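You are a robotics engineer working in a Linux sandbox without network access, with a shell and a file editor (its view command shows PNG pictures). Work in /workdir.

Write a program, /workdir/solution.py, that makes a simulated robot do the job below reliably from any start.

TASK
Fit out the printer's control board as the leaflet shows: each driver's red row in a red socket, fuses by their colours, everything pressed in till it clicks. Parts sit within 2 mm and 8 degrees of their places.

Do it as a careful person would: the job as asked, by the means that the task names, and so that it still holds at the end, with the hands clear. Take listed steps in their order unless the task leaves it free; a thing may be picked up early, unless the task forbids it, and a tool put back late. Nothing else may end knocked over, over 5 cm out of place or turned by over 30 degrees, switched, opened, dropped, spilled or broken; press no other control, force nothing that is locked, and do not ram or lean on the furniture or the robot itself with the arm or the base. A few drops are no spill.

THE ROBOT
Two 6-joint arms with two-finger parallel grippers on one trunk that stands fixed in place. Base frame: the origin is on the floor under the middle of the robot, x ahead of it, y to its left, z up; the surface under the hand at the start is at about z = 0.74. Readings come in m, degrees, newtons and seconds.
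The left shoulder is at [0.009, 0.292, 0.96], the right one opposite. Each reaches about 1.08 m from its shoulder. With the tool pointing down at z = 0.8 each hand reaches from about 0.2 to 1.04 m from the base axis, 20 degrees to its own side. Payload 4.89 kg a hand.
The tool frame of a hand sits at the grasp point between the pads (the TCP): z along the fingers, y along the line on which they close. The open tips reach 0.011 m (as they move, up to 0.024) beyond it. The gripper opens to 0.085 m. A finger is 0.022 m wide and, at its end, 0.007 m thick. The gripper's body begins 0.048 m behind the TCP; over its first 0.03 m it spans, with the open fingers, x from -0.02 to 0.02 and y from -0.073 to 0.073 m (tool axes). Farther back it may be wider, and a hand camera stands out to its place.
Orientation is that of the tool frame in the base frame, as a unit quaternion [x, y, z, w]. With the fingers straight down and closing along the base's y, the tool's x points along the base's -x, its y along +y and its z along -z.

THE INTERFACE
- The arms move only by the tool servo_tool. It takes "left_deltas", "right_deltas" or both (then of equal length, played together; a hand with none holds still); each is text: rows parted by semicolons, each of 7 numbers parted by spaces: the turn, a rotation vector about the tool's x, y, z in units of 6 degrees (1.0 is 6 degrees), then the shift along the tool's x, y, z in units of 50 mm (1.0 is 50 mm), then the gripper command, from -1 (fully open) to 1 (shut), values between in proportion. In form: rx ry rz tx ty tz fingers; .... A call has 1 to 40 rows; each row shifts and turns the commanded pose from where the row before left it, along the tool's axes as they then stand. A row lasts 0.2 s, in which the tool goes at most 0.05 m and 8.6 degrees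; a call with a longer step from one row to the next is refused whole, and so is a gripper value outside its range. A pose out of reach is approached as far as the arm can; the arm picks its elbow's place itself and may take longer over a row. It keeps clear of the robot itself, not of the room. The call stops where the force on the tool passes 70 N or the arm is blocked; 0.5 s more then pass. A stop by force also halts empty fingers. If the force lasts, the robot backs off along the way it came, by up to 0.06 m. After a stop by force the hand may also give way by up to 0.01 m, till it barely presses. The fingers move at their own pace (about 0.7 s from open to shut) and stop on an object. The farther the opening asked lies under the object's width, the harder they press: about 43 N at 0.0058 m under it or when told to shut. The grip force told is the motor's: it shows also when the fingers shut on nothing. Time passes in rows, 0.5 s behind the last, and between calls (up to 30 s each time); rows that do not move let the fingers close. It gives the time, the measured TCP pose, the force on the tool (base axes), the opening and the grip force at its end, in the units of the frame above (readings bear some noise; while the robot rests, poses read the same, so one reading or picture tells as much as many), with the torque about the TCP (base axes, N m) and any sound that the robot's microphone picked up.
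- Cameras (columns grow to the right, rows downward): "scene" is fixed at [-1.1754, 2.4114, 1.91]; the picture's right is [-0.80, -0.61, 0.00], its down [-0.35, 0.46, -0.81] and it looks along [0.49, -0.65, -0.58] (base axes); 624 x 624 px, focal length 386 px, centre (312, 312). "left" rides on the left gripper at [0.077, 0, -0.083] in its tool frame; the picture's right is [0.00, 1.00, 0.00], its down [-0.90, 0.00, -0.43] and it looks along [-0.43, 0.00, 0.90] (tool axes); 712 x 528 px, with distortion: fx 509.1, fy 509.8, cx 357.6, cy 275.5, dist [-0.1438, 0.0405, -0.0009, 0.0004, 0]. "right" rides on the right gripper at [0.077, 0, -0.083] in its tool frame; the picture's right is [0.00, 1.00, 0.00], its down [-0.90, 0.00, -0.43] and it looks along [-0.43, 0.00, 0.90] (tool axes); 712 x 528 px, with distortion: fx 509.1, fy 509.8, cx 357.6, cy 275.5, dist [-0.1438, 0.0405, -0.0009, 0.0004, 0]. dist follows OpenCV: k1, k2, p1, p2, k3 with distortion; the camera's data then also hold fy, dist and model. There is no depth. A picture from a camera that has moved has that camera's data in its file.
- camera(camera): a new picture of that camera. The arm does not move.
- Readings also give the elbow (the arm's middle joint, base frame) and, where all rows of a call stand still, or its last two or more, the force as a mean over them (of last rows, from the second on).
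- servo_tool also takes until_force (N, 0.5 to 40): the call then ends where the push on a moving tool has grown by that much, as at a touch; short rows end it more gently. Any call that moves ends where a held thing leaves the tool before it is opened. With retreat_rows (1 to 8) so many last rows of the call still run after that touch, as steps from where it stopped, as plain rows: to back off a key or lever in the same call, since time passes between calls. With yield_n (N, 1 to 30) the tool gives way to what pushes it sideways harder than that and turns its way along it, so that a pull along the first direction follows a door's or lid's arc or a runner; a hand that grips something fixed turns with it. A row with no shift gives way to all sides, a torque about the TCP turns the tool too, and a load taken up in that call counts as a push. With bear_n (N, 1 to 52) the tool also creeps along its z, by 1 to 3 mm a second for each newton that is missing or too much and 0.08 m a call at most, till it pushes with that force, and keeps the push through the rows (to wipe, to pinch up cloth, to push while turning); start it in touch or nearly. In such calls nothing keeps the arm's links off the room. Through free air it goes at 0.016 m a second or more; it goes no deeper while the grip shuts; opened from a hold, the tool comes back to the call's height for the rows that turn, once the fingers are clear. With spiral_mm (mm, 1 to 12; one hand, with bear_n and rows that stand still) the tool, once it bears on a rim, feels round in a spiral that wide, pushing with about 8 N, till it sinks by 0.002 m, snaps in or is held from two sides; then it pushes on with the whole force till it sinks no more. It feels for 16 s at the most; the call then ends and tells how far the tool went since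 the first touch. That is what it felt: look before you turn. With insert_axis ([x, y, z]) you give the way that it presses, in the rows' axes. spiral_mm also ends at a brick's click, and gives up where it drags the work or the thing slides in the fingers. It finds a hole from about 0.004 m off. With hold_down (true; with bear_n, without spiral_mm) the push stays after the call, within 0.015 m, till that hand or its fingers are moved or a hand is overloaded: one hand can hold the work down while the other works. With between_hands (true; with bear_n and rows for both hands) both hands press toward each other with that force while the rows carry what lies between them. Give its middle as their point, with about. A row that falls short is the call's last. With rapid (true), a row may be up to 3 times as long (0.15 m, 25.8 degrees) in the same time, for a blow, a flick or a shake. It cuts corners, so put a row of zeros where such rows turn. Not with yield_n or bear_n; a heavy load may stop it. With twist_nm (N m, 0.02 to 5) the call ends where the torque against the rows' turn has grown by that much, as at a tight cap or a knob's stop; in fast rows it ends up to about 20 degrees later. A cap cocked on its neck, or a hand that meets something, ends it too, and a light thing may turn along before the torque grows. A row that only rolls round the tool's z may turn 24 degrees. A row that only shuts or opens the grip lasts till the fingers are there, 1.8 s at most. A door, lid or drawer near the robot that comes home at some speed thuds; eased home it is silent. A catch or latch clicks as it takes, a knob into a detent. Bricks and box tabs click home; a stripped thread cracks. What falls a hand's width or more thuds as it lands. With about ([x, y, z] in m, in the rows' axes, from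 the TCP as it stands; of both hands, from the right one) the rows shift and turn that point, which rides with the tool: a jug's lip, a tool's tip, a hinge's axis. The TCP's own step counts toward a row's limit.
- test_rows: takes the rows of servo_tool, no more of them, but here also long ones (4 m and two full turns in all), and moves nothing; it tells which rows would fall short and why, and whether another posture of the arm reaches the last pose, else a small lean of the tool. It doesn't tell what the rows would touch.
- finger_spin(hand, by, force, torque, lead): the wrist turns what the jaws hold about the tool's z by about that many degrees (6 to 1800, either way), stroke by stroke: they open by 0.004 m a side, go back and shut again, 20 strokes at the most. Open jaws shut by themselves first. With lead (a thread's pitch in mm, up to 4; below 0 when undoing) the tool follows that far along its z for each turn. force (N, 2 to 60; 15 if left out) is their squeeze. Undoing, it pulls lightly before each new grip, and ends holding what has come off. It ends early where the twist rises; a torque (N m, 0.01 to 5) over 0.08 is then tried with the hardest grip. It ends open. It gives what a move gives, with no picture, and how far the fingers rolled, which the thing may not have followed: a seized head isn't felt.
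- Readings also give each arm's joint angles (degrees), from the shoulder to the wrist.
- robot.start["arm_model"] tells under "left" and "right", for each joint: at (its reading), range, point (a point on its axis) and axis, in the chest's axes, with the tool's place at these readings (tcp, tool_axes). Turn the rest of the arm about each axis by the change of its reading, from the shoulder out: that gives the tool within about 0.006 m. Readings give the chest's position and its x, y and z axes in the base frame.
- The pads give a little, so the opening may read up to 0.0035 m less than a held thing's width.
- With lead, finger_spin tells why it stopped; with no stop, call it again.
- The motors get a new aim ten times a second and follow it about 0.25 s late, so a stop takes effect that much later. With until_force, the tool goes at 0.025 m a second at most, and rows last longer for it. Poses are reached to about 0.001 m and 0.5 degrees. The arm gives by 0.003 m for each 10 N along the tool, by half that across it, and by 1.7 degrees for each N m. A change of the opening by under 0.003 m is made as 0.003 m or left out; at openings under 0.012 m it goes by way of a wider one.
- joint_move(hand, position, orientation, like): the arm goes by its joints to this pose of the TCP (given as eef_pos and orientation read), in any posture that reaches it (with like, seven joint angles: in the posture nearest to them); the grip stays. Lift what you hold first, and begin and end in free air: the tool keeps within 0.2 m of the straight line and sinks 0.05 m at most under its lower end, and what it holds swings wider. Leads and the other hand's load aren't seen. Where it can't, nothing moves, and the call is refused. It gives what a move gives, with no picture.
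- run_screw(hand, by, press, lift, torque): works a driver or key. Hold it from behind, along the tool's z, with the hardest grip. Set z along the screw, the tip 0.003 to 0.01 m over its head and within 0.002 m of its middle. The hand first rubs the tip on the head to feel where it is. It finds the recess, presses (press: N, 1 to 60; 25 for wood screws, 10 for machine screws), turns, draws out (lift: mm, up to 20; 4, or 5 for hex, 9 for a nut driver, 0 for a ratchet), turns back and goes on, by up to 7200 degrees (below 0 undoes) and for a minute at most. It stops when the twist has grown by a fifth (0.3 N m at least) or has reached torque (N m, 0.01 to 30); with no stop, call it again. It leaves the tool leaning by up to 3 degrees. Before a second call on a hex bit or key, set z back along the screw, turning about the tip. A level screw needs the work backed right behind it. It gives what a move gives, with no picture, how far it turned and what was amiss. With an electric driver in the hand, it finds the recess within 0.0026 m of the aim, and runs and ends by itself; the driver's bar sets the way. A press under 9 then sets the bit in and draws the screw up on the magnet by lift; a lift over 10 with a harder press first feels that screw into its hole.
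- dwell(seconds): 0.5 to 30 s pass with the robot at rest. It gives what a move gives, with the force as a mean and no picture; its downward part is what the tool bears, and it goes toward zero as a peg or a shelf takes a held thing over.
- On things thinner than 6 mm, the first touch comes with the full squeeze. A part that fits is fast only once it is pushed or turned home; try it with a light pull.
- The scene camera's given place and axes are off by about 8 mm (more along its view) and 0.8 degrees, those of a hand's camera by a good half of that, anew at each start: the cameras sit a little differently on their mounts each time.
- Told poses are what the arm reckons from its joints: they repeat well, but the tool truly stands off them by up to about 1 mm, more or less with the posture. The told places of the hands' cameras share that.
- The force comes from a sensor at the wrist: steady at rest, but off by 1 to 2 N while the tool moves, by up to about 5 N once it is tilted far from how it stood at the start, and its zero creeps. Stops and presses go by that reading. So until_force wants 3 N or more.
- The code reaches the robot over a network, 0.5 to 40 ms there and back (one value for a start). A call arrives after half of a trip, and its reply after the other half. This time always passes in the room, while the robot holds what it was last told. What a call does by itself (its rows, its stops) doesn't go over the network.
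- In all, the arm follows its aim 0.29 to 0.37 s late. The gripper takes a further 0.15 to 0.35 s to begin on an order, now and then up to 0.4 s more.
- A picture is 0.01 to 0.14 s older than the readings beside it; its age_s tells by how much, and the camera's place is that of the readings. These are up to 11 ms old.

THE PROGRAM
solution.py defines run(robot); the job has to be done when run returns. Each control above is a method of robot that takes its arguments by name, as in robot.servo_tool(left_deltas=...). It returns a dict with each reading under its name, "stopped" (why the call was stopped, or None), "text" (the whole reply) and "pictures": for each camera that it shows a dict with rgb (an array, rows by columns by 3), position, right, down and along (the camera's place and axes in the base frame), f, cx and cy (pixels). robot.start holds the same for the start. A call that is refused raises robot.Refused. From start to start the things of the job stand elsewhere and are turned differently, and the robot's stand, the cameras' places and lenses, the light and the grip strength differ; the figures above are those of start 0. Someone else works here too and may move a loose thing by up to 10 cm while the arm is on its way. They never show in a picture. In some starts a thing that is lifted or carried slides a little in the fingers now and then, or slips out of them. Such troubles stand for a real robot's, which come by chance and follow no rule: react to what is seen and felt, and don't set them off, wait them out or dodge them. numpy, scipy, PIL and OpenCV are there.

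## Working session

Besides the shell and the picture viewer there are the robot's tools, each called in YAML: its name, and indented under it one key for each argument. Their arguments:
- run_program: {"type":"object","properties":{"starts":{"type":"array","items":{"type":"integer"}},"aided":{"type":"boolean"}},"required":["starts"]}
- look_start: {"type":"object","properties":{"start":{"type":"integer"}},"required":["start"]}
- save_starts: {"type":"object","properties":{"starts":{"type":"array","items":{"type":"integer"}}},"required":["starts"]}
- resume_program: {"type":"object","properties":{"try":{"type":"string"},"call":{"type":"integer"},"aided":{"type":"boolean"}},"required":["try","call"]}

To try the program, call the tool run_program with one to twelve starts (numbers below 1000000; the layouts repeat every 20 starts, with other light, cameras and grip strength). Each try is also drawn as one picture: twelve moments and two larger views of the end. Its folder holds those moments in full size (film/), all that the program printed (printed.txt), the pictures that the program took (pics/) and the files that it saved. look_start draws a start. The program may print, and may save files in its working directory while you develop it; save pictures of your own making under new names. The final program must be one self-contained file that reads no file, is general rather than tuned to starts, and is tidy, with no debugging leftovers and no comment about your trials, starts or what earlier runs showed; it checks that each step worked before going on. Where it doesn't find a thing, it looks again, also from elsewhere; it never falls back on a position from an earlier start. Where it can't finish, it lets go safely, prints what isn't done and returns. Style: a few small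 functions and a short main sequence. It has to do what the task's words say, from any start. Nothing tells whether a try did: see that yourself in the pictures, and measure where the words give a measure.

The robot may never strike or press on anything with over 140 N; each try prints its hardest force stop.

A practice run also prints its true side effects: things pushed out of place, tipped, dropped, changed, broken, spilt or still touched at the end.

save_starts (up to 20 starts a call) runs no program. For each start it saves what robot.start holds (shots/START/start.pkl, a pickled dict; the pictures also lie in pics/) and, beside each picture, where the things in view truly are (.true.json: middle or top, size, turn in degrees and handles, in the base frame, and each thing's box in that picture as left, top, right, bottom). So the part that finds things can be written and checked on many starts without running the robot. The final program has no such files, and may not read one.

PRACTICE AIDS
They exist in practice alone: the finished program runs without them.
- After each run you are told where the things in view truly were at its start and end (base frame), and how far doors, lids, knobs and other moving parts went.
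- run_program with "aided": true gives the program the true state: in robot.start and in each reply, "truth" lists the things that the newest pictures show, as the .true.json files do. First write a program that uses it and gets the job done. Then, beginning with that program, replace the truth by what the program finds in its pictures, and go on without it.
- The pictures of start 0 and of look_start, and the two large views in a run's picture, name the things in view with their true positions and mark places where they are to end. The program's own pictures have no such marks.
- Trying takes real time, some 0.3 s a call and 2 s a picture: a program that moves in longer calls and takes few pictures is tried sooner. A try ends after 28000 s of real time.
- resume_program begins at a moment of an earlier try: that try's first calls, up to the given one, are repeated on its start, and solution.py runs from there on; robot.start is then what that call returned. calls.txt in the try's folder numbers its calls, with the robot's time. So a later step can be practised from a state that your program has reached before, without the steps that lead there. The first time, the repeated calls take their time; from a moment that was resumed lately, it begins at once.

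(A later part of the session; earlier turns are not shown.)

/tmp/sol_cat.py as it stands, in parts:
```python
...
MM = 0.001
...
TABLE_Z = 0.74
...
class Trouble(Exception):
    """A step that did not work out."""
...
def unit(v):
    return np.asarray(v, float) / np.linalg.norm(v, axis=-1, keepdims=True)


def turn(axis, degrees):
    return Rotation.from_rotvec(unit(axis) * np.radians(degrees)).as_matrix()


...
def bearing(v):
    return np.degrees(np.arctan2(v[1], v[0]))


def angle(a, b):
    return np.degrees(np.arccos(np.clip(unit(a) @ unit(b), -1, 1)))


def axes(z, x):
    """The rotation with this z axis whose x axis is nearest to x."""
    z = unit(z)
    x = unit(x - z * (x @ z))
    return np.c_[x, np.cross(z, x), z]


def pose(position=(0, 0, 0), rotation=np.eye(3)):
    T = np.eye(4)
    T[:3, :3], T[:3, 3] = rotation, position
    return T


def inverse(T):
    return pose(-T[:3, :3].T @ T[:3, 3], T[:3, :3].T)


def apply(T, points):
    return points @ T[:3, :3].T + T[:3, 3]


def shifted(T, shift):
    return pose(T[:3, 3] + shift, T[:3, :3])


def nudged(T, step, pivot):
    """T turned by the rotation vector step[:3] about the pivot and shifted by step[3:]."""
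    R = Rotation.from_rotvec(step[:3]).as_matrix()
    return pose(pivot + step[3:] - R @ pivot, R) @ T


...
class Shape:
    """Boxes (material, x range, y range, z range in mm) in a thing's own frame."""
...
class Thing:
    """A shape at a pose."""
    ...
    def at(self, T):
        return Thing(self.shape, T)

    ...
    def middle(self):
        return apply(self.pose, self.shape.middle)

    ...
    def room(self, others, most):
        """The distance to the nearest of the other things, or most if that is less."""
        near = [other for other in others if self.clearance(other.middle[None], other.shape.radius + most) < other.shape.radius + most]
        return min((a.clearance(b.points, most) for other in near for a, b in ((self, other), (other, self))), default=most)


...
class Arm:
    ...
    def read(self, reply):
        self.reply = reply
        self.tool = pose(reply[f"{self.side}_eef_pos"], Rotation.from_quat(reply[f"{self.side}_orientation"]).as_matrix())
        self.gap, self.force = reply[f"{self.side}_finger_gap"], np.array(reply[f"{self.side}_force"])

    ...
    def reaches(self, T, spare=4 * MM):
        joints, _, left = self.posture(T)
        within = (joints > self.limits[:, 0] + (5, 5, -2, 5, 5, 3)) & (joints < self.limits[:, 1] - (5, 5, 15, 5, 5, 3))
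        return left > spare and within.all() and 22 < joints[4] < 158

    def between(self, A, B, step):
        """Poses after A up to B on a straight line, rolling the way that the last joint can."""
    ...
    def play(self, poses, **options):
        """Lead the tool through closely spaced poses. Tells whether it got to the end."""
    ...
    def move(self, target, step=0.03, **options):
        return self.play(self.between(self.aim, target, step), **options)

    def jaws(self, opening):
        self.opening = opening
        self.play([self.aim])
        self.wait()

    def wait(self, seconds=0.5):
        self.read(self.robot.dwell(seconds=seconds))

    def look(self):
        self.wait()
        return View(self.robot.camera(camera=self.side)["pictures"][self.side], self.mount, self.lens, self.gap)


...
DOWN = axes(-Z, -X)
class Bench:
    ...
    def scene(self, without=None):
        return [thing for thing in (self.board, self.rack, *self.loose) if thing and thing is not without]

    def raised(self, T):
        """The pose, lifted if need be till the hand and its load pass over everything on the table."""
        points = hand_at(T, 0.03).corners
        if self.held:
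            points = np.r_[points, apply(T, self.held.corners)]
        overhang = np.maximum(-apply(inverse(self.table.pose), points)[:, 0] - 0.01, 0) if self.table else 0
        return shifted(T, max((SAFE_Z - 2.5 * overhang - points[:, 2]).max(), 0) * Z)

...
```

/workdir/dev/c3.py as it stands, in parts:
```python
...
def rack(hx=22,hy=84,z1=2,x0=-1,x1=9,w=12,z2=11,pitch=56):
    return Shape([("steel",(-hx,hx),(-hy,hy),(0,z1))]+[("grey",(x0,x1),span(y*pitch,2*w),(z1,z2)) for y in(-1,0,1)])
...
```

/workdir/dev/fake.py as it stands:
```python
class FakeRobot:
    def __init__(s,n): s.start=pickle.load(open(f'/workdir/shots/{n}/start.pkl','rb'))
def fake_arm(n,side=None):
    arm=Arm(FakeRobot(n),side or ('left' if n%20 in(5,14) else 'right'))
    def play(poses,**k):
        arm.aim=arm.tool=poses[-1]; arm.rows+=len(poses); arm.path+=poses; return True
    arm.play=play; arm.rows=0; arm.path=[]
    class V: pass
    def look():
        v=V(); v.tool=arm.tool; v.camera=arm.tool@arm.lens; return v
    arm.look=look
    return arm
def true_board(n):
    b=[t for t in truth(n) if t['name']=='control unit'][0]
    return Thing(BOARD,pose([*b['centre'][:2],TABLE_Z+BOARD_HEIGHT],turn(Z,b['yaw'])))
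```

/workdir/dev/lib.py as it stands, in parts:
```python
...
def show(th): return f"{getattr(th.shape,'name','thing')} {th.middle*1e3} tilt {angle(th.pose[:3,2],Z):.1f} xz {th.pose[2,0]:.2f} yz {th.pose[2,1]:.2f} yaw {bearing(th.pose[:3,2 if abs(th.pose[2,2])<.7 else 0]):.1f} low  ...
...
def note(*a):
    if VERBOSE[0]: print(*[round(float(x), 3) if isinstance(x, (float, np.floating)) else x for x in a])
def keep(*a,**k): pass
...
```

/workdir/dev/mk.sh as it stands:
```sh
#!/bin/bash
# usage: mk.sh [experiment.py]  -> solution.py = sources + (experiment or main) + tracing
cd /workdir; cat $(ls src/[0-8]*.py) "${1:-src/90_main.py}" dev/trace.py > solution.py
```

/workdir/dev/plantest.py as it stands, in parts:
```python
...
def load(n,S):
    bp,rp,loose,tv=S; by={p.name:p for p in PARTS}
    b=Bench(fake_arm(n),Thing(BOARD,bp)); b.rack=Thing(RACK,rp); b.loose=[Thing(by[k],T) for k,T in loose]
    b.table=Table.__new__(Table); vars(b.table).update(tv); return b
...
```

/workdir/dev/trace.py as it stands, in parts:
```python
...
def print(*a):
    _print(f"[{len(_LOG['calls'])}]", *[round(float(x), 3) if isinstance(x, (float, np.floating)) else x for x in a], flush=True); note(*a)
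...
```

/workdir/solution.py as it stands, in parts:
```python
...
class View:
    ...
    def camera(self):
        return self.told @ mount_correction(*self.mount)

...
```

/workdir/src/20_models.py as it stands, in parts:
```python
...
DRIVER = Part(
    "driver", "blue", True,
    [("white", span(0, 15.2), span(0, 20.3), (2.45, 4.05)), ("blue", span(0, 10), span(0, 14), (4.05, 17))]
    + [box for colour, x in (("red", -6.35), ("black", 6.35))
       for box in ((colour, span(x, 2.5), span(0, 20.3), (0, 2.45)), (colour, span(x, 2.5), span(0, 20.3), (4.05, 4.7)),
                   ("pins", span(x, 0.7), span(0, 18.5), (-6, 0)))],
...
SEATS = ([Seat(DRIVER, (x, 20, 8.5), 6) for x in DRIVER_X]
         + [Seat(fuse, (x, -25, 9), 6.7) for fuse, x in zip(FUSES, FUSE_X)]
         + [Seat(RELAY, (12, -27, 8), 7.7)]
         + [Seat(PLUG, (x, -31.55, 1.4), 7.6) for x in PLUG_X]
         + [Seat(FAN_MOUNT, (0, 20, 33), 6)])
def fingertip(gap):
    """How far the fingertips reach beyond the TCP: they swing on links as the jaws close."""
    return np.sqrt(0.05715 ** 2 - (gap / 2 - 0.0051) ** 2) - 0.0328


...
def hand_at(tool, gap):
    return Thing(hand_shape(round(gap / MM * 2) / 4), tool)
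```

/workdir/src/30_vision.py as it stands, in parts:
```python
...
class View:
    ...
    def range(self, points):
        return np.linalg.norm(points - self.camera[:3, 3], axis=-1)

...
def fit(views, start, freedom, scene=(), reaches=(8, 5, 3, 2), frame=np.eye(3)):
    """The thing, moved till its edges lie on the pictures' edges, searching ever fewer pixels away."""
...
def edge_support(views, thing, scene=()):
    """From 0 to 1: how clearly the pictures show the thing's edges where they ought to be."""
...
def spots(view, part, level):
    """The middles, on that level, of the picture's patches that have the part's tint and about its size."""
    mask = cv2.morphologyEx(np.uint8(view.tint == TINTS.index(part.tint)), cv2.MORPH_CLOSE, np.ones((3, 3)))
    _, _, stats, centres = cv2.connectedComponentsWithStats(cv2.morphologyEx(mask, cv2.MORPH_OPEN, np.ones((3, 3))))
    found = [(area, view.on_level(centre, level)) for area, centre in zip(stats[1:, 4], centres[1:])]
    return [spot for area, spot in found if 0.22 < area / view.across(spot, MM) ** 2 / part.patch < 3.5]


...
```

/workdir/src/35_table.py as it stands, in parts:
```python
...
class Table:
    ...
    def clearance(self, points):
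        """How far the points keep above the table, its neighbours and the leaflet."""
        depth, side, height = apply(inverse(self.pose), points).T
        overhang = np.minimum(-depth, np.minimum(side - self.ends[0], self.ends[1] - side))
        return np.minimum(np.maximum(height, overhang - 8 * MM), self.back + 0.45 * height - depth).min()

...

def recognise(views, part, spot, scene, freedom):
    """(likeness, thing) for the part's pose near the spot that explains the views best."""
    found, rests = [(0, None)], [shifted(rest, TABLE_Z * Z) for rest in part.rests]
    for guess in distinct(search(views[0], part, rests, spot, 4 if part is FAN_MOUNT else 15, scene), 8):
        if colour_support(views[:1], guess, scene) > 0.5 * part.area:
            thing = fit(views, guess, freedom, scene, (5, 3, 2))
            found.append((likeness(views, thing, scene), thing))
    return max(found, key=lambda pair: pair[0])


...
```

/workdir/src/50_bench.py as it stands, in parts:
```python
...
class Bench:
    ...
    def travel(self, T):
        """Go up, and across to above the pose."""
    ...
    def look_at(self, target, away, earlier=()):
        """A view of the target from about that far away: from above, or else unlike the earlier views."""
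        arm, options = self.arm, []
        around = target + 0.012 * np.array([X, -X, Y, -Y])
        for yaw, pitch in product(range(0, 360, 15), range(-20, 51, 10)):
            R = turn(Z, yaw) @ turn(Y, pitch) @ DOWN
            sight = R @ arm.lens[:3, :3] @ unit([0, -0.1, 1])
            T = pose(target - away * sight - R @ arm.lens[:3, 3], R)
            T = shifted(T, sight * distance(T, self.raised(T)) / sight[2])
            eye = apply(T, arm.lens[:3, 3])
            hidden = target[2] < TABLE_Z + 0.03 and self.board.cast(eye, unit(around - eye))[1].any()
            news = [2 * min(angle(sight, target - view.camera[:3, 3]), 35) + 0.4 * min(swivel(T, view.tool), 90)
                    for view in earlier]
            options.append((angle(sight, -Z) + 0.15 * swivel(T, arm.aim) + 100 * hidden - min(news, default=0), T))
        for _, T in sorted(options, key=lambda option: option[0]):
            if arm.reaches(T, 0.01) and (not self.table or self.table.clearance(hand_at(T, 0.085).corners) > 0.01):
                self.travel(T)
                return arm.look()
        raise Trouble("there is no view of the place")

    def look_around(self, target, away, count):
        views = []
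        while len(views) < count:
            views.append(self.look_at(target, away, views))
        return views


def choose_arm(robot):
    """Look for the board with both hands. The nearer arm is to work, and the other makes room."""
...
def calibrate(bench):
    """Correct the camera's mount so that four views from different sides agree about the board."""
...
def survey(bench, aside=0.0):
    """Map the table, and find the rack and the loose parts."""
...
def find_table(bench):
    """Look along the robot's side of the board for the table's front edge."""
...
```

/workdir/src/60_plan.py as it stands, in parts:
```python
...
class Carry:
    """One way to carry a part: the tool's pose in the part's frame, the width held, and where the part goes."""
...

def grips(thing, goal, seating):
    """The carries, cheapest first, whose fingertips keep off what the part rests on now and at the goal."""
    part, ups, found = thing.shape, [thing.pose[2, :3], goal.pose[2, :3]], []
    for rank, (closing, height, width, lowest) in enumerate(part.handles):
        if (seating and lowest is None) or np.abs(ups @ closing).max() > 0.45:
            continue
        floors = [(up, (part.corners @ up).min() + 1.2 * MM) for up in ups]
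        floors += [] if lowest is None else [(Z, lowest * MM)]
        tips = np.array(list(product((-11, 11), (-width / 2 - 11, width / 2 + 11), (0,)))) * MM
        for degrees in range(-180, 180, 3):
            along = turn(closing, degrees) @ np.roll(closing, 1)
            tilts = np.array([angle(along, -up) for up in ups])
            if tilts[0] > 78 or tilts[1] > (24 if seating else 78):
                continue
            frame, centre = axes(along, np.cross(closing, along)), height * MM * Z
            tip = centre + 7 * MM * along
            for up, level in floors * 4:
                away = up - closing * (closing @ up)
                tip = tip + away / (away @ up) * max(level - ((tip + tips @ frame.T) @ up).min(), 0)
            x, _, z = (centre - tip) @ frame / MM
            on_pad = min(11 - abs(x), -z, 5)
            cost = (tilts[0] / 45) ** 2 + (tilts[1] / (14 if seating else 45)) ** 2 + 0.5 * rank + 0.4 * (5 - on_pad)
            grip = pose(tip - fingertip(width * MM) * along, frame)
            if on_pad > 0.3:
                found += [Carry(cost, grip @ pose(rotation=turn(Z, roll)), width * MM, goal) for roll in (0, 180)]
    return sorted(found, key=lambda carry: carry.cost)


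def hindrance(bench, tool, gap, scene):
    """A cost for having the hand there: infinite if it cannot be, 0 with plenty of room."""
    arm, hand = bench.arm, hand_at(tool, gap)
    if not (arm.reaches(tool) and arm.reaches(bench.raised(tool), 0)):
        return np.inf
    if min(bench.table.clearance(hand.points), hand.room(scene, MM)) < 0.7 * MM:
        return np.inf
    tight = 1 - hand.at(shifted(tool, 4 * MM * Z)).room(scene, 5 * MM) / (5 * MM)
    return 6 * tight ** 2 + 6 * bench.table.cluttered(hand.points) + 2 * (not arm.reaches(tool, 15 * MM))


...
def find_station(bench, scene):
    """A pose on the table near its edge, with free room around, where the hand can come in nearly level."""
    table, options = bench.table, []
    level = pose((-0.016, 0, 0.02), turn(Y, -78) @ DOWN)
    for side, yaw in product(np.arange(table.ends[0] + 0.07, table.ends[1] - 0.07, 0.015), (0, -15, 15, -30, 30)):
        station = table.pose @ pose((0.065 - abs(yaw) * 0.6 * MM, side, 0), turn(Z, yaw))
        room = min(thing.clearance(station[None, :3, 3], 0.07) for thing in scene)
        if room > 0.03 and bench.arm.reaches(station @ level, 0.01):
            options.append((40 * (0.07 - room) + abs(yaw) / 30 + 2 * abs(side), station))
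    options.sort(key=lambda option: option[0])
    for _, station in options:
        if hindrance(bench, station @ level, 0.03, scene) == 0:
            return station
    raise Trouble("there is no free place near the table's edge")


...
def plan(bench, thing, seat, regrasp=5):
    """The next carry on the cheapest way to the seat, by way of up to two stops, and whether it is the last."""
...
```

```bash
cd /workdir; sed -i 's/overhang - 8 \* MM/overhang - 5 * MM/' src/35_table.py; sed -i 's/(0.065 - abs(yaw) \* 0.6 \* MM, side, 0)/(0.055 - abs(yaw) * 0.5 * MM, side, 0)/; s/level = pose((-0.016, 0, 0.02), turn(Y, -78) @ DOWN)/level = pose((-0.016, 0, 0.02), turn(Y, -76) @ DOWN)/; s/tilts\[0\] > 78 or tilts\[1\] > (24 if seating else 78)/tilts[0] > 79 or tilts[1] > (25 if seating else 79)/' src/60_plan.py
cat > /tmp/b.py <<'E'
__name__='x';exec(open('dev/plantest.py').read())
S=pickle.load(open('/tmp/scenes.pkl','rb'))
b=load(0,S[0]); th=[t for t in b.loose if t.middle[0]>.92 and t.shape is DRIVER][0]; sc=b.scene(th)
st=find_station(b,sc); print(st[:3,3])
goal=th.at(st@DRIVER.rests[1]); print(show(th),show(goal))
for c in grips(th,goal,False):
    T=th.pose@c.grip; h=hand_at(T,c.opening)
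    if b.arm.reaches(T): print(round(c.cost,1),c.width,round(angle(T[:3,2],-Z)),round(T[2,0],2),b.arm.reaches(b.raised(T),0),round(b.table.clearance(h.points)*1e3,1),h.room(sc,.01),[round(hand_at(shifted(T,u*MM*Z),c.opening).room([th],.01)*1e3,1) for u in(0,5,10)])
for tilt in range(36,82,3):
    print(tilt,[ (round(b.table.clearance(hand_at(T,.027).points)*1e3),int(b.arm.reaches(T))) for T in [st@pose((.007,0,.0012+.011*np.sin(np.radians(tilt))),turn(Y,-tilt)@turn(Z,r)@DOWN)@pose((0,0,-.024)) for r in(0,180)]])
E
python3 /tmp/b.py
```

```text
[0.652 0.109 0.74 ]
driver [928.423  32.874 747.223] tilt 101.6 xz 0.98 yz 0.01 yaw -47.4 low -0.1 driver [651.762 109.42  747.282] tilt 102.0 xz 0.98 yz 0.00 yaw 179.5 low 0.0
7.0 0.023 57 0.82 True 1.5 0.0 [np.float64(3.5), np.float64(2.5), np.float64(3.9)]
7.0 0.023 57 -0.82 True -20.4 0.0 [np.float64(3.5), np.float64(2.5), np.float64(3.9)]
7.2 0.023 60 -0.84 True -27.1 0.0 [np.float64(3.5), np.float64(2.5), np.float64(3.9)]
7.7 0.023 63 -0.87 True -33.7 0.0 [np.float64(3.5), np.float64(2.5), np.float64(3.9)]
8.1 0.023 66 -0.89 True -40.2 0.0 [np.float64(3.5), np.float64(2.5), np.float64(3.9)]
8.6 0.023 69 -0.91 True -46.5 0.0 [np.float64(3.5), np.float64(2.5), np.float64(3.8)]
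9.0 0.023 72 -0.93 True -52.8 0.0 [np.float64(3.5), np.float64(2.5), np.float64(3.8)]
9.4 0.023 75 -0.94 True -58.9 0.0 [np.float64(3.5), np.float64(2.5), np.float64(3.8)]
9.8 0.023 78 -0.96 True -64.8 0.0 [np.float64(3.5), np.float64(2.5), np.float64(3.8)]
36 [(1, 1), (1, 1)]
39 [(1, 1), (1, 1)]
42 [(1, 1), (1, 1)]
45 [(1, 1), (1, 1)]
48 [(1, 1), (1, 1)]
51 [(1, 1), (1, 1)]
54 [(1, 1), (1, 1)]
57 [(1, 1), (1, 1)]
60 [(1, 1), (1, 1)]
63 [(1, 1), (1, 1)]
66 [(1, 1), (1, 1)]
69 [(1, 1), (1, 1)]
72 [(1, 1), (1, 1)]
75 [(1, 1), (1, 1)]
78 [(1, 1), (1, 1)]
81 [(1, 1), (1, 1)]
```

```bash
cd /workdir; cat > /tmp/b.py <<'E'
__name__='x';exec(open('dev/plantest.py').read())
S=pickle.load(open('/tmp/scenes.pkl','rb'))
b=load(0,S[0]); sc=b.scene()
st=find_station(b,sc); print(st, b.table.pose, b.table.ends)
T=st@pose((.007,0,.01),turn(Y,-51)@DOWN)@pose((0,0,-.024)); h=hand_at(T,.027); print(T); P=h.points; print(P[P[:,2].argmin()], h.shape.boxes[-2:])
print(b.table.clearance(P))
E
python3 /tmp/b.py; grep -n "def hand_shape" -A14 src/20_models.py | tail -8; grep -n "level = " src/60_plan.py
```

```text
[[ 1.     0.008  0.     0.652]
 [-0.008  1.     0.     0.109]
 [ 0.     0.     1.     0.74 ]
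 [ 0.     0.     0.     1.   ]] [[ 1.     0.008  0.     0.594]
 [-0.008  1.     0.    -0.175]
 [ 0.     0.     1.     0.74 ]
 [ 0.     0.     0.     1.   ]] [-0.43   0.462]
[[-0.629  0.008  0.777  0.64 ]
 [ 0.005  1.    -0.006  0.11 ]
 [-0.777  0.    -0.629  0.765]
 [ 0.     0.     0.     1.   ]]
[0.52  0.085 0.733] [('black', (61, 101), (-25.0, 25.0), (-114, -73)), ('black', (37, 101), (-25.0, 25.0), (-130, -110))]
0.001621747326348566
126-                            ("black", span(0, 82), span(0, 84), (-200, -88)),
127-                            ("black", (-58, -27), span(0, 50), (-115, -71)),
128-                            ("black", (61, 101), span(0, 50), (-114, -73)),
129-                            ("black", (37, 101), span(0, 50), (-130, -110))])
130-
131-
132-def hand_at(tool, gap):
133-    return Thing(hand_shape(round(gap / MM * 2) / 4), tool)
75:    level = pose((-0.016, 0, 0.02), turn(Y, -76) @ DOWN)
```

```bash
cd /workdir; python3 - <<'E'
import pickle
L=pickle.load(open('runs/010_start0/trace.pkl','rb'))
print(L['calls'][4][2].keys()); print(L['calls'][4][2]['text'][:900]); print(L['calls'][4][2]['truth'][:1])
E
cat runs/008_start0/calls.txt | tail -8 | cut -c1-300
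```

```text
dict_keys(['stopped', 'text', 'time_s', 'left_eef_pos', 'left_orientation', 'left_force', 'left_wrist_torque', 'left_finger_gap', 'left_finger_force', 'left_joint angles', 'left_elbow', 'right_eef_pos', 'right_orientation', 'right_force', 'right_wrist_torque', 'right_finger_gap', 'right_finger_force', 'right_joint angles', 'right_elbow', "right joints allow a turn about the tool's z of", 'chest position', 'chest axes', 'truth'])
time_s: 13.2
left_eef_pos: [0.467, 0.6105, 1.1204]
left_orientation: [-0.216, 0.976, -0.001, 0.0]
left_force: [-0.1, -0.4, -0.1]
left_wrist_torque: [0.04, -0.02, 0.0]
left_finger_gap: 0.0851
left_finger_force: 0.1
left_joint angles: [-42.4, -8.5, 0.0, 101.1, 92.6, 89.9, -17.4]
left_elbow: [0.0188, 0.3729, 1.3798]
right_eef_pos: [0.8931, -0.2211, 0.9369]
right_orientation: [0.493, 0.853, 0.087, -0.148]
right_force: [0.5, 0.6, 0.1]
right_wrist_torque: [-0.09, 0.06, 0.02]
right_finger_gap: 0.0851
right_finger_force: 0.1
right_joint angles: [-0.4, 64.6, 0.0, 19.5, 73.9, 72.9, 58.1]
right_elbow: [0.4441, -0.4159, 1.1419]
right joints allow a turn about the tool's z of: [110.0, -230.0]
chest position: [-0.0001, -0.0001, 0.9602]
chest axes: [[1.0, 0.0001, 0.0], [-0.0001, 1.0, 0.0], [0.0, 0.0, 1.0]]
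[{'name': 'control unit', 'centre': [0.875, -0.177, 0.786], 'size': [0.2, 0.11, 0.093], 'yaw': -94.0, 'tilt': 0, 'foot_top_z': [0.74, 0.833]}]
74 123.6 s servo_tool
75 124.9 s servo_tool
76 126.1 s servo_tool
77 127.3 s servo_tool
78 128.6 s servo_tool
79 130.0 s servo_tool
80 131.7 s servo_tool
81 133.4 s servo_tool
```

```bash
cd /workdir; sed -i 's/(0.055 - abs(yaw) \* 0.5 \* MM, side, 0)/(0.068 - abs(yaw) * 0.6 * MM, side, 0)/' src/60_plan.py; python3 - <<'E'
s=open('src/60_plan.py').read()
old=s[s.index("def grips("):s.index("def hindrance")]
new='''def handles(thing, goal, seating):
    """(cost, closing axis, centre, width, lowest) for the holds that suit both poses, in the part's frame."""
    part, up = thing.shape, goal.pose[2, :3]
    found = [(0.5 * rank, closing, height * MM * Z, width * MM, lowest)
             for rank, (closing, height, width, lowest) in enumerate(part.handles) if not seating or lowest is not None]
    if not seating and angle(up, thing.pose[2, :3]) < 10:
        for degrees in (15, 30, 45, 60, 75, 105, 120, 135, 150, 165):
            closing = turn(up, degrees) @ goal.pose[:3, :3].T @ goal.pose[:3, :3] @ unit(np.cross(up, np.eye(3)[np.abs(up).argmin()]))
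            low, high = np.sort(part.corners @ closing)[[0, -1]]
            found.append((6, closing, part.middle + closing * ((low + high) / 2 - part.middle @ closing), high - low, None))
    return [handle for handle in found if max(abs(handle[1] @ up), abs(handle[1] @ thing.pose[2, :3])) < 0.45]


def grips(thing, goal, seating):
    """The carries, cheapest first, whose fingertips keep off what the part rests on now and at the goal."""
    ups, found = [thing.pose[2, :3], goal.pose[2, :3]], []
    for base_cost, closing, centre, width, lowest in handles(thing, goal, seating):
        floors = [(up, (thing.shape.corners @ up).min() + 1.2 * MM) for up in ups]
        floors += [] if lowest is None else [(Z, lowest * MM)]
        tips = np.array(list(product((-0.011, 0.011), (-width / 2 - 0.011, width / 2 + 0.011), (0,))))
        for degrees in range(-24, 25, 3) if seating else range(-78, 79, 3):
            along = turn(closing, degrees) @ unit(closing * (closing @ ups[1]) - ups[1])
            tilt = angle(along, -ups[0])
            if tilt > 79:
                continue
            frame, tip = axes(along, np.cross(closing, along)), centre + 7 * MM * along
            for up, level in floors * 4:
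                away = up - closing * (closing @ up)
                tip = tip + away / (away @ up) * max(level - ((tip + tips @ frame.T) @ up).min(), 0)
            x, _, z = (centre - tip) @ frame / MM
            on_pad = min(11 - abs(x), -z, 5)
            cost = base_cost + (tilt / 45) ** 2 + (degrees / (14 if seating else 45)) ** 2 + 0.4 * (5 - on_pad)
            grip = pose(tip - fingertip(width) * along, frame)
            if on_pad > 0.3:
                found += [Carry(cost, grip @ pose(rotation=turn(Z, roll)), width, goal) for roll in (0, 180)]
    return sorted(found, key=lambda carry: carry.cost)


'''.replace("goal.pose[:3, :3].T @ goal.pose[:3, :3] @ ","")
open('src/60_plan.py','w').write(s.replace(old,new))
s=open('src/35_table.py').read()
s=s.replace("def recognise(views, part, spot, scene, freedom):","def recognise(views, part, spot, scene, freedom, floor=TABLE_Z):").replace("[shifted(rest, TABLE_Z * Z) for rest in part.rests]","[shifted(rest, floor * Z) for rest in part.rests]")
open('src/35_table.py','w').write(s)
s=open('src/50_bench.py').read()
s=s.replace('''        arm, options = self.arm, []
        around =''','''        arm, options = self.arm, []
        arm.opening = 0.085
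        around =''')
open('src/50_bench.py','w').write(s)
E
cat > src/70_act.py <<'E'
# ---------------------------------------------------------------- handling

def inspect(bench, thing):
    """The loose part as two close views show it."""
    views, part = bench.look_around(thing.middle, 0.2, 2), thing.shape
    bench.loose.remove(thing)
    scene = bench.scene(bench.rack)
    near = sorted(spots(views[0], part, thing.middle[2]), key=lambda spot: np.linalg.norm(spot - thing.middle))
    spot = near[0] if near and np.linalg.norm(near[0] - thing.middle) < 0.04 else thing.middle
    if bench.rack and bench.rack.clearance(spot[None], 1) < part.radius:
        tries = [((12, 12, 15, 4, 4, 3), TABLE_Z + lift * MM) for lift in (1, 3, 6)]
    else:
        tries = [((1.5, 1.5, 15, 4, 4, 1), TABLE_Z)]
    score, seen = max((recognise(views, part, spot, scene, *how) for how in tries), key=lambda pair: pair[0])
    note("inspect", score, seen and show(seen), seen and (seen.middle - thing.middle) * 1e3); keep("inspect", seen, score=score)  # DBG
    if score < 0.8:
        raise Trouble(f"the {part.name} is not where it was")
    bench.loose.append(seen)
    return seen


def lower(arm, target, force=4):
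    """Go down to the target, ever more slowly, till something is touched. Tells the height that is left."""
    near = shifted(target, min(8 * MM, (arm.aim - target)[2, 3]) * Z)
    arm.play(arm.between(arm.aim, near, 5 * MM) + arm.between(near, target, MM), until_force=force)
    note("lower", (arm.tool - target)[:3, 3] * 1e3, arm.force, arm.reply["stopped"])  # DBG
    return (arm.tool - target)[2, 3] if arm.reply["stopped"] else 0.0


def rise(bench):
    """Go straight up to the travelling height, slowly at first."""
    arm = bench.arm
    clear = shifted(arm.aim, 0.012 * Z)
    arm.play(arm.between(arm.aim, clear, 4 * MM) + arm.between(clear, bench.raised(clear), 0.015))


def take(bench, thing, carry):
    """Close the fingers on the part and lift it."""
    arm, tool = bench.arm, thing.pose @ carry.grip
    arm.opening = carry.opening
    bench.travel(tool)
    short = lower(arm, tool)
    if short > 2.5 * MM:
        raise Trouble(f"the fingers met something above the {thing.shape.name}")
    if short:
        arm.move(shifted(arm.aim, 0.7 * MM * Z))
    arm.jaws(0)
    note("closed", arm.gap * 1e3, carry.width * 1e3, arm.force)  # DBG
    bench.loose.remove(thing)
    bench.held = thing.at(inverse(carry.grip))
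    check_grip(bench)
    rise(bench)
    check_grip(bench)


def check_grip(bench):
    if bench.arm.gap < 2 * MM:
        name, bench.held = bench.held.shape.name, None
        raise Trouble(f"the {name} is not in the fingers")


def let_go(bench, opening):
    bench.arm.jaws(opening)
    bench.held = None
    rise(bench)


def set_down(bench, carry):
    """Put the held part on the table at the carry's goal."""
    tool = carry.goal.pose @ carry.grip
    bench.travel(tool)
    check_grip(bench)
    if lower(bench.arm, shifted(tool, -3 * MM * Z), 3) > 9 * MM:
        raise Trouble("something is in the way on the table")
    let_go(bench, carry.opening)
    bench.loose.append(carry.goal)


def sight(bench):
    """Correct the held part's pose in the fingers and the board's pose from a new picture."""
    view = bench.arm.look()
    was = bench.held.at(view.tool @ bench.held.pose)
    held = fit([view], was, (0.7, 4, 0.7, 1.5, 0.3, 1.5), [bench.board], (12, 8, 5, 3, 2), view.tool[:3, :3])
    board = fit([view], bench.board, (0.05, 0.05, 0.5, 1.5, 1.5, 0.7), [held])
    d = inverse(view.tool) @ held.pose  # DBG
    note("sight held", (apply(d, held.shape.middle) - bench.held.middle) * 1e3, Rotation.from_matrix(d[:3, :3] @ bench.held.pose[:3, :3].T).as_rotvec(degrees=True), edge_support([view], held, [board]), "board", (board.middle - bench.board.middle) * 1e3, bearing(board.pose[:3, 0]) - bearing(bench.board.pose[:3, 0]), edge_support([view], board, [held])); keep("sight", held, board)  # DBG
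    bench.held, bench.board = held.at(inverse(view.tool) @ held.pose), board


def steer(arm, point, target):
    """Bring a point that rides with the tool exactly over the target. The wrist makes finer steps than the arm."""
    for _ in range(4):
        arm.wait()
        error, wrist = (target - apply(arm.tool, point)) * (1, 1, 0), apply(arm.aim, -arm.hand * Z)
        note("steer", error * 1e3)  # DBG
        if np.linalg.norm(error) < 0.25 * MM:
            break
        lever = apply(arm.tool, point) - wrist
        arm.play([nudged(arm.aim, np.r_[np.cross(lever, error), lever * (lever @ error)] / (lever @ lever), wrist)])


def with_part(board, thing):
    """The board with a seated part as a piece of it."""
    ranges = apply(inverse(board.pose) @ thing.pose, np.stack([thing.shape.low, thing.shape.high], 1)) / MM
    return Thing(Shape(board.shape.boxes + [(box[0], *new.T) for box, new in zip(thing.shape.boxes, ranges)]), board.pose)


E
cat > dev/e4.py <<'E'
def insert(bench, seat, carry):
    arm, home = bench.arm, inverse(bench.board.pose) @ carry.goal.pose
    def over(height):
        return shifted(bench.board.pose @ home, (seat.depth + height) * MM * Z) @ inverse(bench.held.pose)
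    def state(tag):
        d = inverse(bench.board.pose @ home) @ arm.tool @ bench.held.pose
        tr = [t for t in arm.reply.get('truth', []) if np.linalg.norm(np.array(t['centre']) - apply(bench.board.pose @ home, seat.part.middle)) < 0.015]
        note(tag, d[:3, 3] * 1e3, Rotation.from_matrix(d[:3, :3]).as_rotvec(degrees=True), arm.force, round(arm.gap * 1e3, 1), arm.reply['stopped'], [l for l in arm.reply['text'].split('\n') if 'sound' in l or 'click' in l], [(t['centre'], t['yaw'], t['tilt']) for t in tr])
    bench.travel(over(0)); check_grip(bench)
    sight(bench)
    lower(arm, over(10)); sight(bench)
    lower(arm, over(2.5))
    foot = apply(bench.held.pose, seat.part.low.min(0)[2] * Z)
    steer(arm, foot, apply(over(0), foot)); state('steered')
    lower(arm, shifted(arm.aim, -(seat.depth + 5) * MM * Z), 5); state('touch')
    down = [float(v) for v in -arm.tool[2, :3]]
    for f in (10, 20, 30):
        arm.play([arm.aim] * 5, bear_n=f, insert_axis=down); state(f'bear {f}')
    arm.wait(); state('rest')
    arm.jaws(carry.opening); state('open')
    bench.held = None
    rise(bench)
    arm.look()
    bench.board = with_part(bench.board, carry.goal.at(bench.board.pose @ home))


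def run(robot):
    bench = choose_arm(robot)
    find_table(bench)
    calibrate(bench)
    survey(bench)
    for seat in [SEATS[k] for k in (0, 5, 8, 9, 11)]:
        try:
            thing = [t for t in bench.loose if t.shape is seat.part][0]
            for _ in range(5):
                thing = inspect(bench, thing)
                carry, last = plan(bench, thing, seat)
                note('plan', carry.cost, carry.width * 1e3, angle((thing.pose @ carry.grip)[:3, 2], -Z), angle((carry.goal.pose @ carry.grip)[:3, 2], -Z), show(carry.goal))
                take(bench, thing, carry)
                if last:
                    insert(bench, seat, carry)
                    break
                set_down(bench, carry)
                thing = carry.goal
        except Trouble as t:
            print(t); rise(bench)
            if bench.held: break
E
python3 dev/plantest.py | head -13; dev/mk.sh dev/e4.py
```

```text
0
driver      [ 0.71 -0.04] | c11.2 w20 24>78 @-0.06 | c0.3 w14 0>0 3.3s
driver      [0.71 0.04] | c11.3 w20 24>78 @-0.06 | c0.3 w14 0>0 3.1s
driver      [0.93 0.03] | c23.2 w28 18>18 @-0.06 | c11.1 w20 78>24 @-0.06 | c0.3 w14 0>0 8.1s
driver      [ 0.78 -0.04] | c11.3 w20 24>78 @-0.06 | c0.3 w14 0>0 3.2s
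driver      [0.75 0.01] | c11.2 w20 24>78 @-0.06 | c0.3 w14 0>0 3.4s
red fuse    [ 0.94 -0.34] | c11.6 w19 0>0 @-0.06 | c5.1 w19 79>9 1.4s
blue fuse   [ 0.7  -0.39] | c11.6 w19 0>0 @-0.06 | c5.2 w19 76>12 1.4s
yellow fuse [ 0.88 -0.45] | c11.7 w19 1>0 @-0.06 | c5.2 w19 76>12 1.4s
relay       [ 0.76 -0.45] | c8.7 w22 0>0 @-0.06 | c3.7 w22 78>12 1.5s
plug        [ 0.64 -0.38] | c9.1 w20 64>24 @-0.06 | c0.6 w11 0>0 4.4s
plug        [ 0.7  -0.26] | c10.0 w20 41>51 @-0.06 | c0.6 w11 0>0 4.5s
fan mount   [ 0.68 -0.16] | c0.7 w40 0>0 0.0s
```

run_program:
  starts: [0]
  aided: true

```text
start 0: the program ran to its end; ended at 249 s after 106 calls; force stops 0; side effects: none; picture: runs/011_start0/film.png
truly, at the start (base frame, m): control unit middle [0.875, -0.177, 0.786], turned -94.0 degrees; stepper driver middle [0.713, -0.037, 0.747], turned 156.0 degrees; stepper driver middle [0.707, 0.043, 0.747], turned 89.0 degrees; stepper driver middle [0.778, -0.039, 0.747], turned -31.0 degrees; stepper driver middle [0.929, 0.033, 0.747], turned -46.0 degrees; stepper driver middle [0.751, 0.007, 0.747], turned -98.0 degrees; red fuse middle [0.939, -0.335, 0.742], turned -55.0 degrees; blue fuse middle [0.699, -0.391, 0.742], turned 91.0 degrees; yellow fuse middle [0.877, -0.451, 0.742], turned -150.0 degrees; relay middle [0.76, -0.448, 0.748], turned 125.0 degrees; terminal plug middle [0.704, -0.264, 0.746], turned 123.0 degrees; terminal plug middle [0.643, -0.378, 0.746], turned -7.0 degrees; fan mount middle [0.681, -0.164, 0.747], turned 35.0 degrees; fuse rack middle [0.802, -0.32, 0.745], turned -90.0 degrees; red tape gun middle [0.816, 0.209, 0.769], turned 10.0 degrees
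truly, at the end (base frame, m): control unit middle [0.875, -0.177, 0.786], turned -94.0 degrees; stepper driver middle [0.898, -0.122, 0.807], turned -94.0 degrees; stepper driver middle [0.707, 0.043, 0.747], turned 89.0 degrees; stepper driver middle [0.778, -0.039, 0.747], turned -31.0 degrees; stepper driver middle [0.929, 0.033, 0.747], turned -46.0 degrees; stepper driver middle [0.751, 0.007, 0.747], turned -98.0 degrees; red fuse middle [0.961, -0.299, 0.742], turned -143.0 degrees; blue fuse middle [0.699, -0.391, 0.742], turned 91.0 degrees; yellow fuse middle [0.877, -0.451, 0.742], turned -150.0 degrees; terminal plug middle [0.704, -0.264, 0.746], turned 123.0 degrees; terminal plug middle [0.643, -0.378, 0.746], turned -7.0 degrees; fan mount middle [0.681, -0.164, 0.747], turned 35.0 degrees; fuse rack middle [0.802, -0.32, 0.745], turned -90.0 degrees; control board leaflet middle [1.083, -0.146, 0.873], turned -92.0 degrees; shipping carton left bottom flap middle [0.7, 0.625, 0.748], turned to 0.0 degrees (shut 90.0, open 0.0); shipping carton front bottom flap middle [0.696, 0.595, 0.742], turned to 0.0 degrees (shut 90.0, open 0.0)
truly, parts that move: shipping carton left bottom flap turns from 90 (shut) to 0 (open) degrees: 0 at the start, 0 to 0 on the way, 0 at the end; shipping carton front bottom flap turns from 90 (shut) to 0 (open) degrees: 0 at the start, 0 to 0 on the way, 0 at the end; shipping carton back bottom flap turns from 90 (shut) to 0 (open) degrees: 0 at the start, 0 to 0 on the way, 0 at the end; shipping carton back wall turns from 90 (shut) to 0 (open) degrees: 178 at the start, 178 to 178 on the way, 178 at the end; shipping carton back top flap turns from 90 (shut) to 0 (open) degrees: 0 at the start, 0 to 0 on the way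, 0 at the end; shipping carton right bottom flap turns from 90 (shut) to 0 (open) degrees: -0 at the start, -0 to -0 on the way, -0 at the end; shipping carton right wall turns from 90 (shut) to 0 (open) degrees: 2 at the start, 2 to 2 on the way, 2 at the end; shipping carton right top flap turns from 90 (shut) to 0 (open) degrees: -0 at the start, -0 to -0 on the way, -0 at the end
[105] the way was blocked: stopped in row 6 (right hand): the held thing left the tool; the commanded pose is now the measured one
[106] cpu 37.626
```

```bash
cd /workdir; tail -n +20 runs/011_start0/notes.txt | cut -c1-260
```

```text
[47] inspect 1.115 driver [713.14 -37.09 746.86] tilt 102.2 xz 0.98 yz -0.01 yaw 155.7 low -0.5 [ 0.57  0.14 -0.42]
[47] plan 11.335 20.3 24.165 78.0 driver [663.34 -63.71 751.5 ] tilt 0.0 xz 0.00 yz 0.00 yaw 179.5 low 0.0
[49] lower [ 1.38  0.9  -1.34] [ 0.1 -0.5 -0.8] None
[51] closed 20.3 20.3 [ 0.4 -0.4  0.1]
[54] lower [-0.01  0.43  3.02] [ 0.7 -2.  -0.2] stopped in row 30 (right hand): the force on the tool changed by as much as was asked; the commanded pose now lies on the row's line, as far along as the tool got
[63] inspect 1.074 driver [662.04 -62.93 751.77] tilt 0.9 xz -0.01 yz -0.01 yaw 178.2 low 0.1 [-1.3   0.78  0.27]
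[63] plan 0.281 14.0 0.854 0.084 driver [ 898.6  -122.93  807.72] tilt 0.1 xz -0.00 yz 0.00 yaw -94.4 low 56.2
[65] lower [-0.42  1.11 -0.78] [0.  0.  0.1] None
[67] closed 14.1 14.0 [-0.1 -0.1  0.2]
[71] sight held [ 1.55  0.15 -0.67] [-0.25 -0.25  0.3 ] 0.72 board [-0.57  0.96  0.42] -0.007 0.572
[72] lower [-0.82  0.28 -0.84] [ 0.   0.2 -0.1] None
[74] sight held [ 0.36  0.03 -0.51] [-0.07 -0.89  0.18] 0.649 board [ 0.01 -0.05 -0.14] -0.022 0.51
[75] lower [-0.68  0.32 -0.53] [-0.4 -0.2  0.6] None
[76] steer [ 0.69 -0.27 -0.  ]
[78] steer [ 0.69 -0.37 -0.  ]
[80] steer [-0.51  0.03 -0.  ]
[82] steer [ 0.39  0.53 -0.  ]
[83] steered [-0.01  0.63  7.97] [-0.01 -0.08  0.01] [0.3 0.1 0.1] 14.1 None [] [([0.898, -0.122, 0.815], -94.0, 1)]
[84] lower [-0.2  0.   3.6] [-0.5 -0.1  1.1] stopped in row 10 (right hand): the force on the tool changed by as much as was asked; the commanded pose now lies on the row's line, as far along as the tool got
[84] touch [-0.05  0.91  1.07] [-0.01 -0.08  0.01] [-0.5 -0.1  1.1] 14.1 stopped in row 10 (right hand): the force on the tool changed by as much as was asked; the commanded pose now lies on the row's line, as far along as the tool got [] [([0.898, -0.122, 0.8
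[85] bear 10 [-0.11  1.15  0.97] [ 0.07  0.01 -0.08] [-2.9 -0.6 10.8] 14.1 None [] [([0.899, -0.122, 0.808], -94.0, 1)]
[86] bear 20 [-0.24  1.16  0.88] [0.31 0.1  0.  ] [-4.2 -1.  19.1] 14.1 None [] [([0.899, -0.122, 0.808], -94.0, 1)]
[87] bear 30 [-0.51  0.72 -0.12] [ 0.47  0.1  -0.  ] [-6.7 -2.1 29.4] 14.1 None [] [([0.898, -0.122, 0.807], -94.0, 0)]
[88] rest [-0.51  0.72 -0.12] [ 0.47  0.1  -0.  ] [-6.9 -2.  29.1] 14.1 None [] [([0.898, -0.122, 0.807], -94.0, 0)]
[90] open [-0.43  0.73 -0.13] [ 0.48 -0.06  0.  ] [-0.2  0.   0. ] 20.8 None [] [([0.898, -0.122, 0.807], -94.0, 0)]
[99] inspect 1.085 red fuse [ 938.95 -335.83  742.2 ] tilt 89.1 xz -1.00 yz -0.02 yaw 125.3 low -0.6 [-1.16 -0.2  -0.46]
[99] plan 11.73 19.0 2.147 3.0 red fuse [663.34 -63.71 742.6 ] tilt 88.0 xz -1.00 yz 0.00 yaw 179.5 low 0.0
[101] lower [-1.15 -0.35 -0.72] [-0.1 -0.4  0. ] None
[103] closed 19.2 19.0 [-0.1 -0.5  0.5]
[105] the way was blocked: stopped in row 6 (right hand): the held thing left the tool; the commanded pose is now the measured one
[106] cpu 37.626
```

View /workdir/runs/011_start0/film.png

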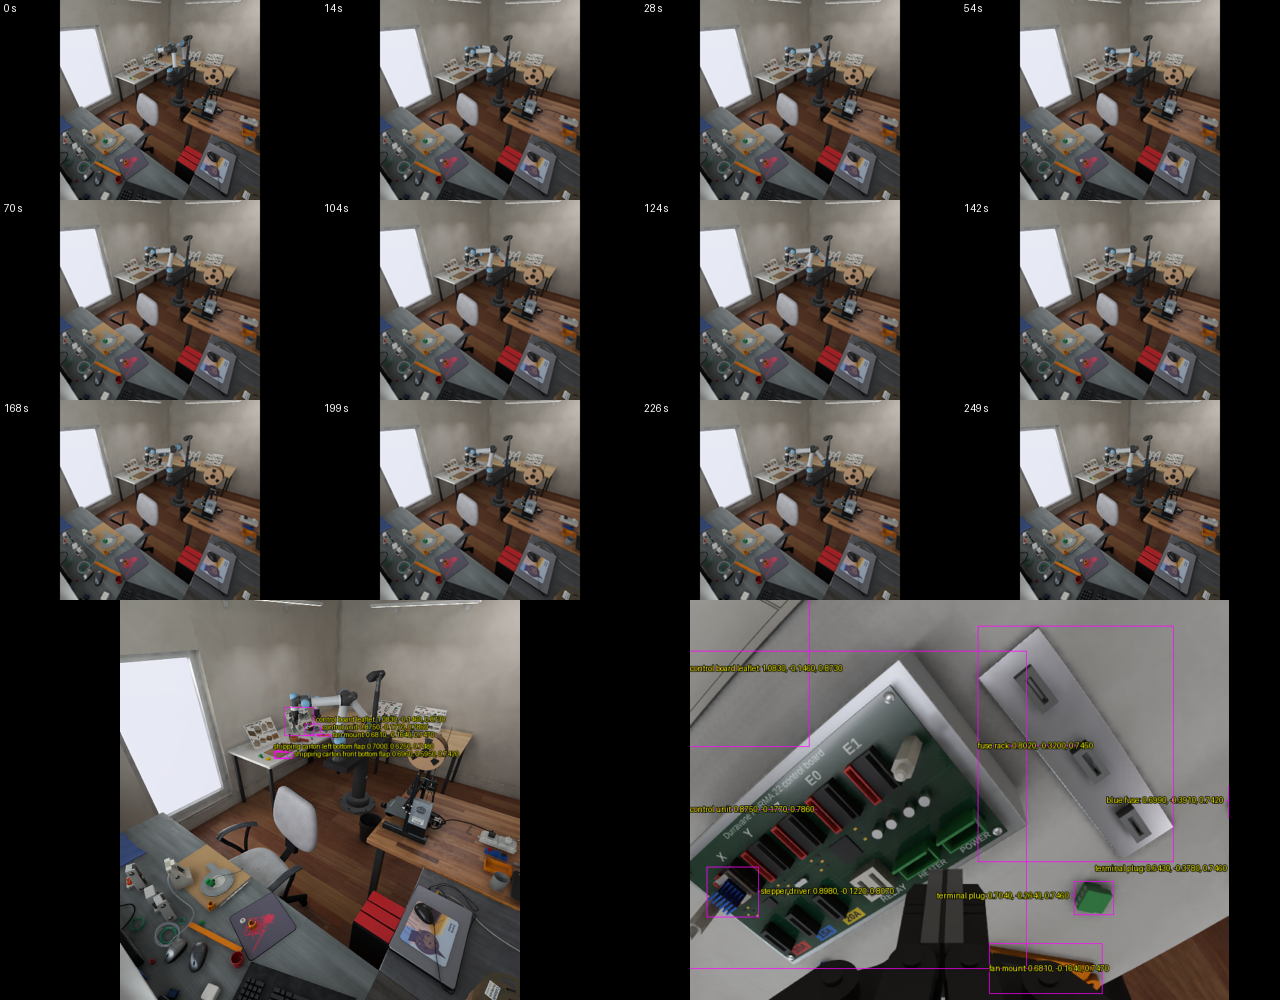

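```bash
cd /workdir; cat > dev/calls.py <<'E'
import pickle,sys,glob,numpy as np
d=glob.glob(f'/workdir/runs/{sys.argv[1]}*')[0]; L=pickle.load(open(d+'/trace.pkl','rb'))
side='left' if int(d.split('start')[1].split('_')[0])%20 in(5,14) else 'right'
std=None
for n in range(int(sys.argv[2]),min(int(sys.argv[3]),len(L['calls']))+1):
    name,k,r=L['calls'][n-1]
    rows=[v for a,v in k.items() if 'deltas' in a]
    extra=[l for l in r['text'].split('\n') if not l.startswith(('left','right','chest','time_s'))]
    print(n,name,len(rows[0].split(';')) if rows else '',{a:(np.round(v,2).tolist() if not isinstance(v,str) else v) for a,v in k.items() if 'deltas' not in a},r.get('time_s'),r.get(side+'_eef_pos'),'F',r.get(side+'_force'),'gap',r.get(side+'_finger_gap'),r.get(side+'_finger_force'),[e[:int(sys.argv[4]) if len(sys.argv)>4 else 110] for e in extra if e.strip() and not e.startswith('truth')],[a for a in r if not a.startswith(('left','right','chest','time_s','text','stopped','truth'))])
E
python3 dev/calls.py 011 84 88 300; python3 dev/calls.py 011 101 106;  python3 - <<'E'
import pickle
L=pickle.load(open('/workdir/runs/011_start0/trace.pkl','rb'))
for n in range(75,84): print(n,L['calls'][n-1][2]['right_joint angles'],L['calls'][n-1][2]['right_eef_pos'])
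for n in range(101,106): print(n,[(t['centre'],t['yaw'],t['tilt']) for t in L['calls'][n-1][2]['truth'] if t['name']=='red fuse'])
E
```

```text
84 servo_tool 10 {'until_force': 5} 206.0 [0.8987, -0.1243, 0.8323] F [-0.5, -0.1, 1.1] gap 0.0141 43.3 ["stopped in row 10 (right hand): the force on the tool changed by as much as was asked; the commanded pose now lies on the row's line, as far along as the tool got"] []
85 servo_tool 5 {'bear_n': 10, 'insert_axis': [-0.02, 0.0, 1.0]} 207.6 [0.8989, -0.1243, 0.8322] F [-2.9, -0.6, 10.8] gap 0.0141 42.6 [] []
86 servo_tool 5 {'bear_n': 20, 'insert_axis': [-0.02, 0.0, 1.0]} 209.3 [0.8988, -0.1242, 0.8321] F [-4.2, -1.0, 19.1] gap 0.0141 42.8 [] []
87 servo_tool 5 {'bear_n': 30, 'insert_axis': [-0.02, 0.0, 1.0]} 210.9 [0.8983, -0.1239, 0.8311] F [-6.7, -2.1, 29.4] gap 0.0141 42.6 ['heard: snap'] ['heard']
88 dwell  {'seconds': 0.5} 211.9 [0.8983, -0.1239, 0.8311] F [-6.9, -2.0, 29.1] gap 0.0141 42.7 [] []
101 servo_tool 29 {'until_force': 4} 240.3 [0.9329, -0.33, 0.7649] F [-0.1, -0.4, 0.0] gap 0.0259 0.0 [] []
102 servo_tool 1 {} 241.6 [0.9329, -0.33, 0.765] F [-0.1, -0.4, 0.4] gap 0.0192 42.3 [] []
103 dwell  {'seconds': 0.5} 242.6 [0.9329, -0.3299, 0.765] F [-0.1, -0.5, 0.5] gap 0.0192 42.8 [] []
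104 servo_tool 11 {} 245.4 [0.934, -0.3299, 0.8734] F [-0.1, -0.2, -0.2] gap 0.0192 43.1 [] []
105 servo_tool 15 {} 247.1 [0.8544, -0.2534, 0.8745] F [0.2, -0.3, 0.5] gap 0.0 32.1 ['heard: thud', 'stopped in row 6 (right hand): the held thing left the tool; the commanded pose is now the measured one'] ['heard']
106 servo_tool 5 {} 248.8 [0.8541, -0.2534, 0.8865] F [0.4, -0.4, -0.2] gap 0.0 32.3 [] []
75 [10.5, 66.0, 0.0, 31.6, 97.7, 88.9, 104.4] [0.8971, -0.124, 0.8392]
76 [10.5, 66.0, 0.0, 31.6, 97.7, 88.9, 104.4] [0.8971, -0.124, 0.8392]
77 [10.5, 66.0, 0.0, 31.6, 97.7, 88.9, 104.4] [0.8971, -0.124, 0.8392]
78 [10.5, 66.0, 0.0, 31.6, 97.7, 88.9, 104.4] [0.8971, -0.124, 0.8392]
79 [10.5, 66.3, 0.0, 31.0, 97.3, 88.9, 104.3] [0.8984, -0.1245, 0.8391]
80 [10.5, 66.3, 0.0, 31.0, 97.3, 88.9, 104.3] [0.8983, -0.1244, 0.8393]
81 [10.4, 66.0, 0.0, 31.5, 97.6, 88.9, 104.3] [0.8975, -0.1248, 0.8394]
82 [10.4, 66.0, 0.0, 31.5, 97.6, 88.9, 104.3] [0.8974, -0.1248, 0.8394]
83 [10.5, 66.3, 0.0, 31.0, 97.4, 88.9, 104.3] [0.8984, -0.1243, 0.8392]
101 [([0.939, -0.335, 0.742], -55.0, 88)]
102 [([0.939, -0.336, 0.743], -50.0, 88)]
103 [([0.939, -0.336, 0.743], -50.0, 88)]
104 [([0.939, -0.336, 0.851], -50.0, 88)]
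105 [([0.961, -0.299, 0.742], -143.0, 88)]
```

```bash
cd /workdir; python3 - <<'E'
import pickle
L=pickle.load(open('/workdir/runs/011_start0/trace.pkl','rb'))
up=L['calls'][103][1]['right_deltas']; side=L['calls'][104][1]['right_deltas']
print(side[:400])
open('solution.py','w').write(f'''
def run(robot):
    def s(tag,r): print(tag,r["time_s"],r["right_eef_pos"],r["right_finger_gap"],r["right_finger_force"],r["stopped"],[(t["centre"],t["yaw"],t["tilt"]) for t in r["truth"] if t["name"]=="red fuse"])
    print([k for k in robot.start if "left" not in k and "right" not in k])
    s("up",robot.servo_tool(right_deltas={up!r}))
    robot.camera(camera="right")
    for k in range(3): s("dwell",robot.dwell(seconds=2))
    robot.camera(camera="right")
    for row in {side!r}.split(";")[:8]: s("row",robot.servo_tool(right_deltas=row))
    robot.camera(camera="right")
''')
E
```

```text
0.00000 0.00000 0.00000 0.00000 0.00000 0.00000 1.00000; -0.04175 0.00000 -0.58078 -0.53979 0.10578 0.01555 1.00000; -0.04169 -0.00256 -0.58992 -0.54397 0.07115 0.01593 1.00000; -0.04145 -0.00515 -0.59938 -0.54866 0.03884 0.01633 1.00000; -0.04105 -0.00776 -0.60914 -0.54857 0.00288 0.01670 1.00000; -0.04047 -0.01038 -0.61916 -0.54914 -0.03086 0.01711 1.00000; -0.03971 -0.01300 -0.62941 -0.54597 -0
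```

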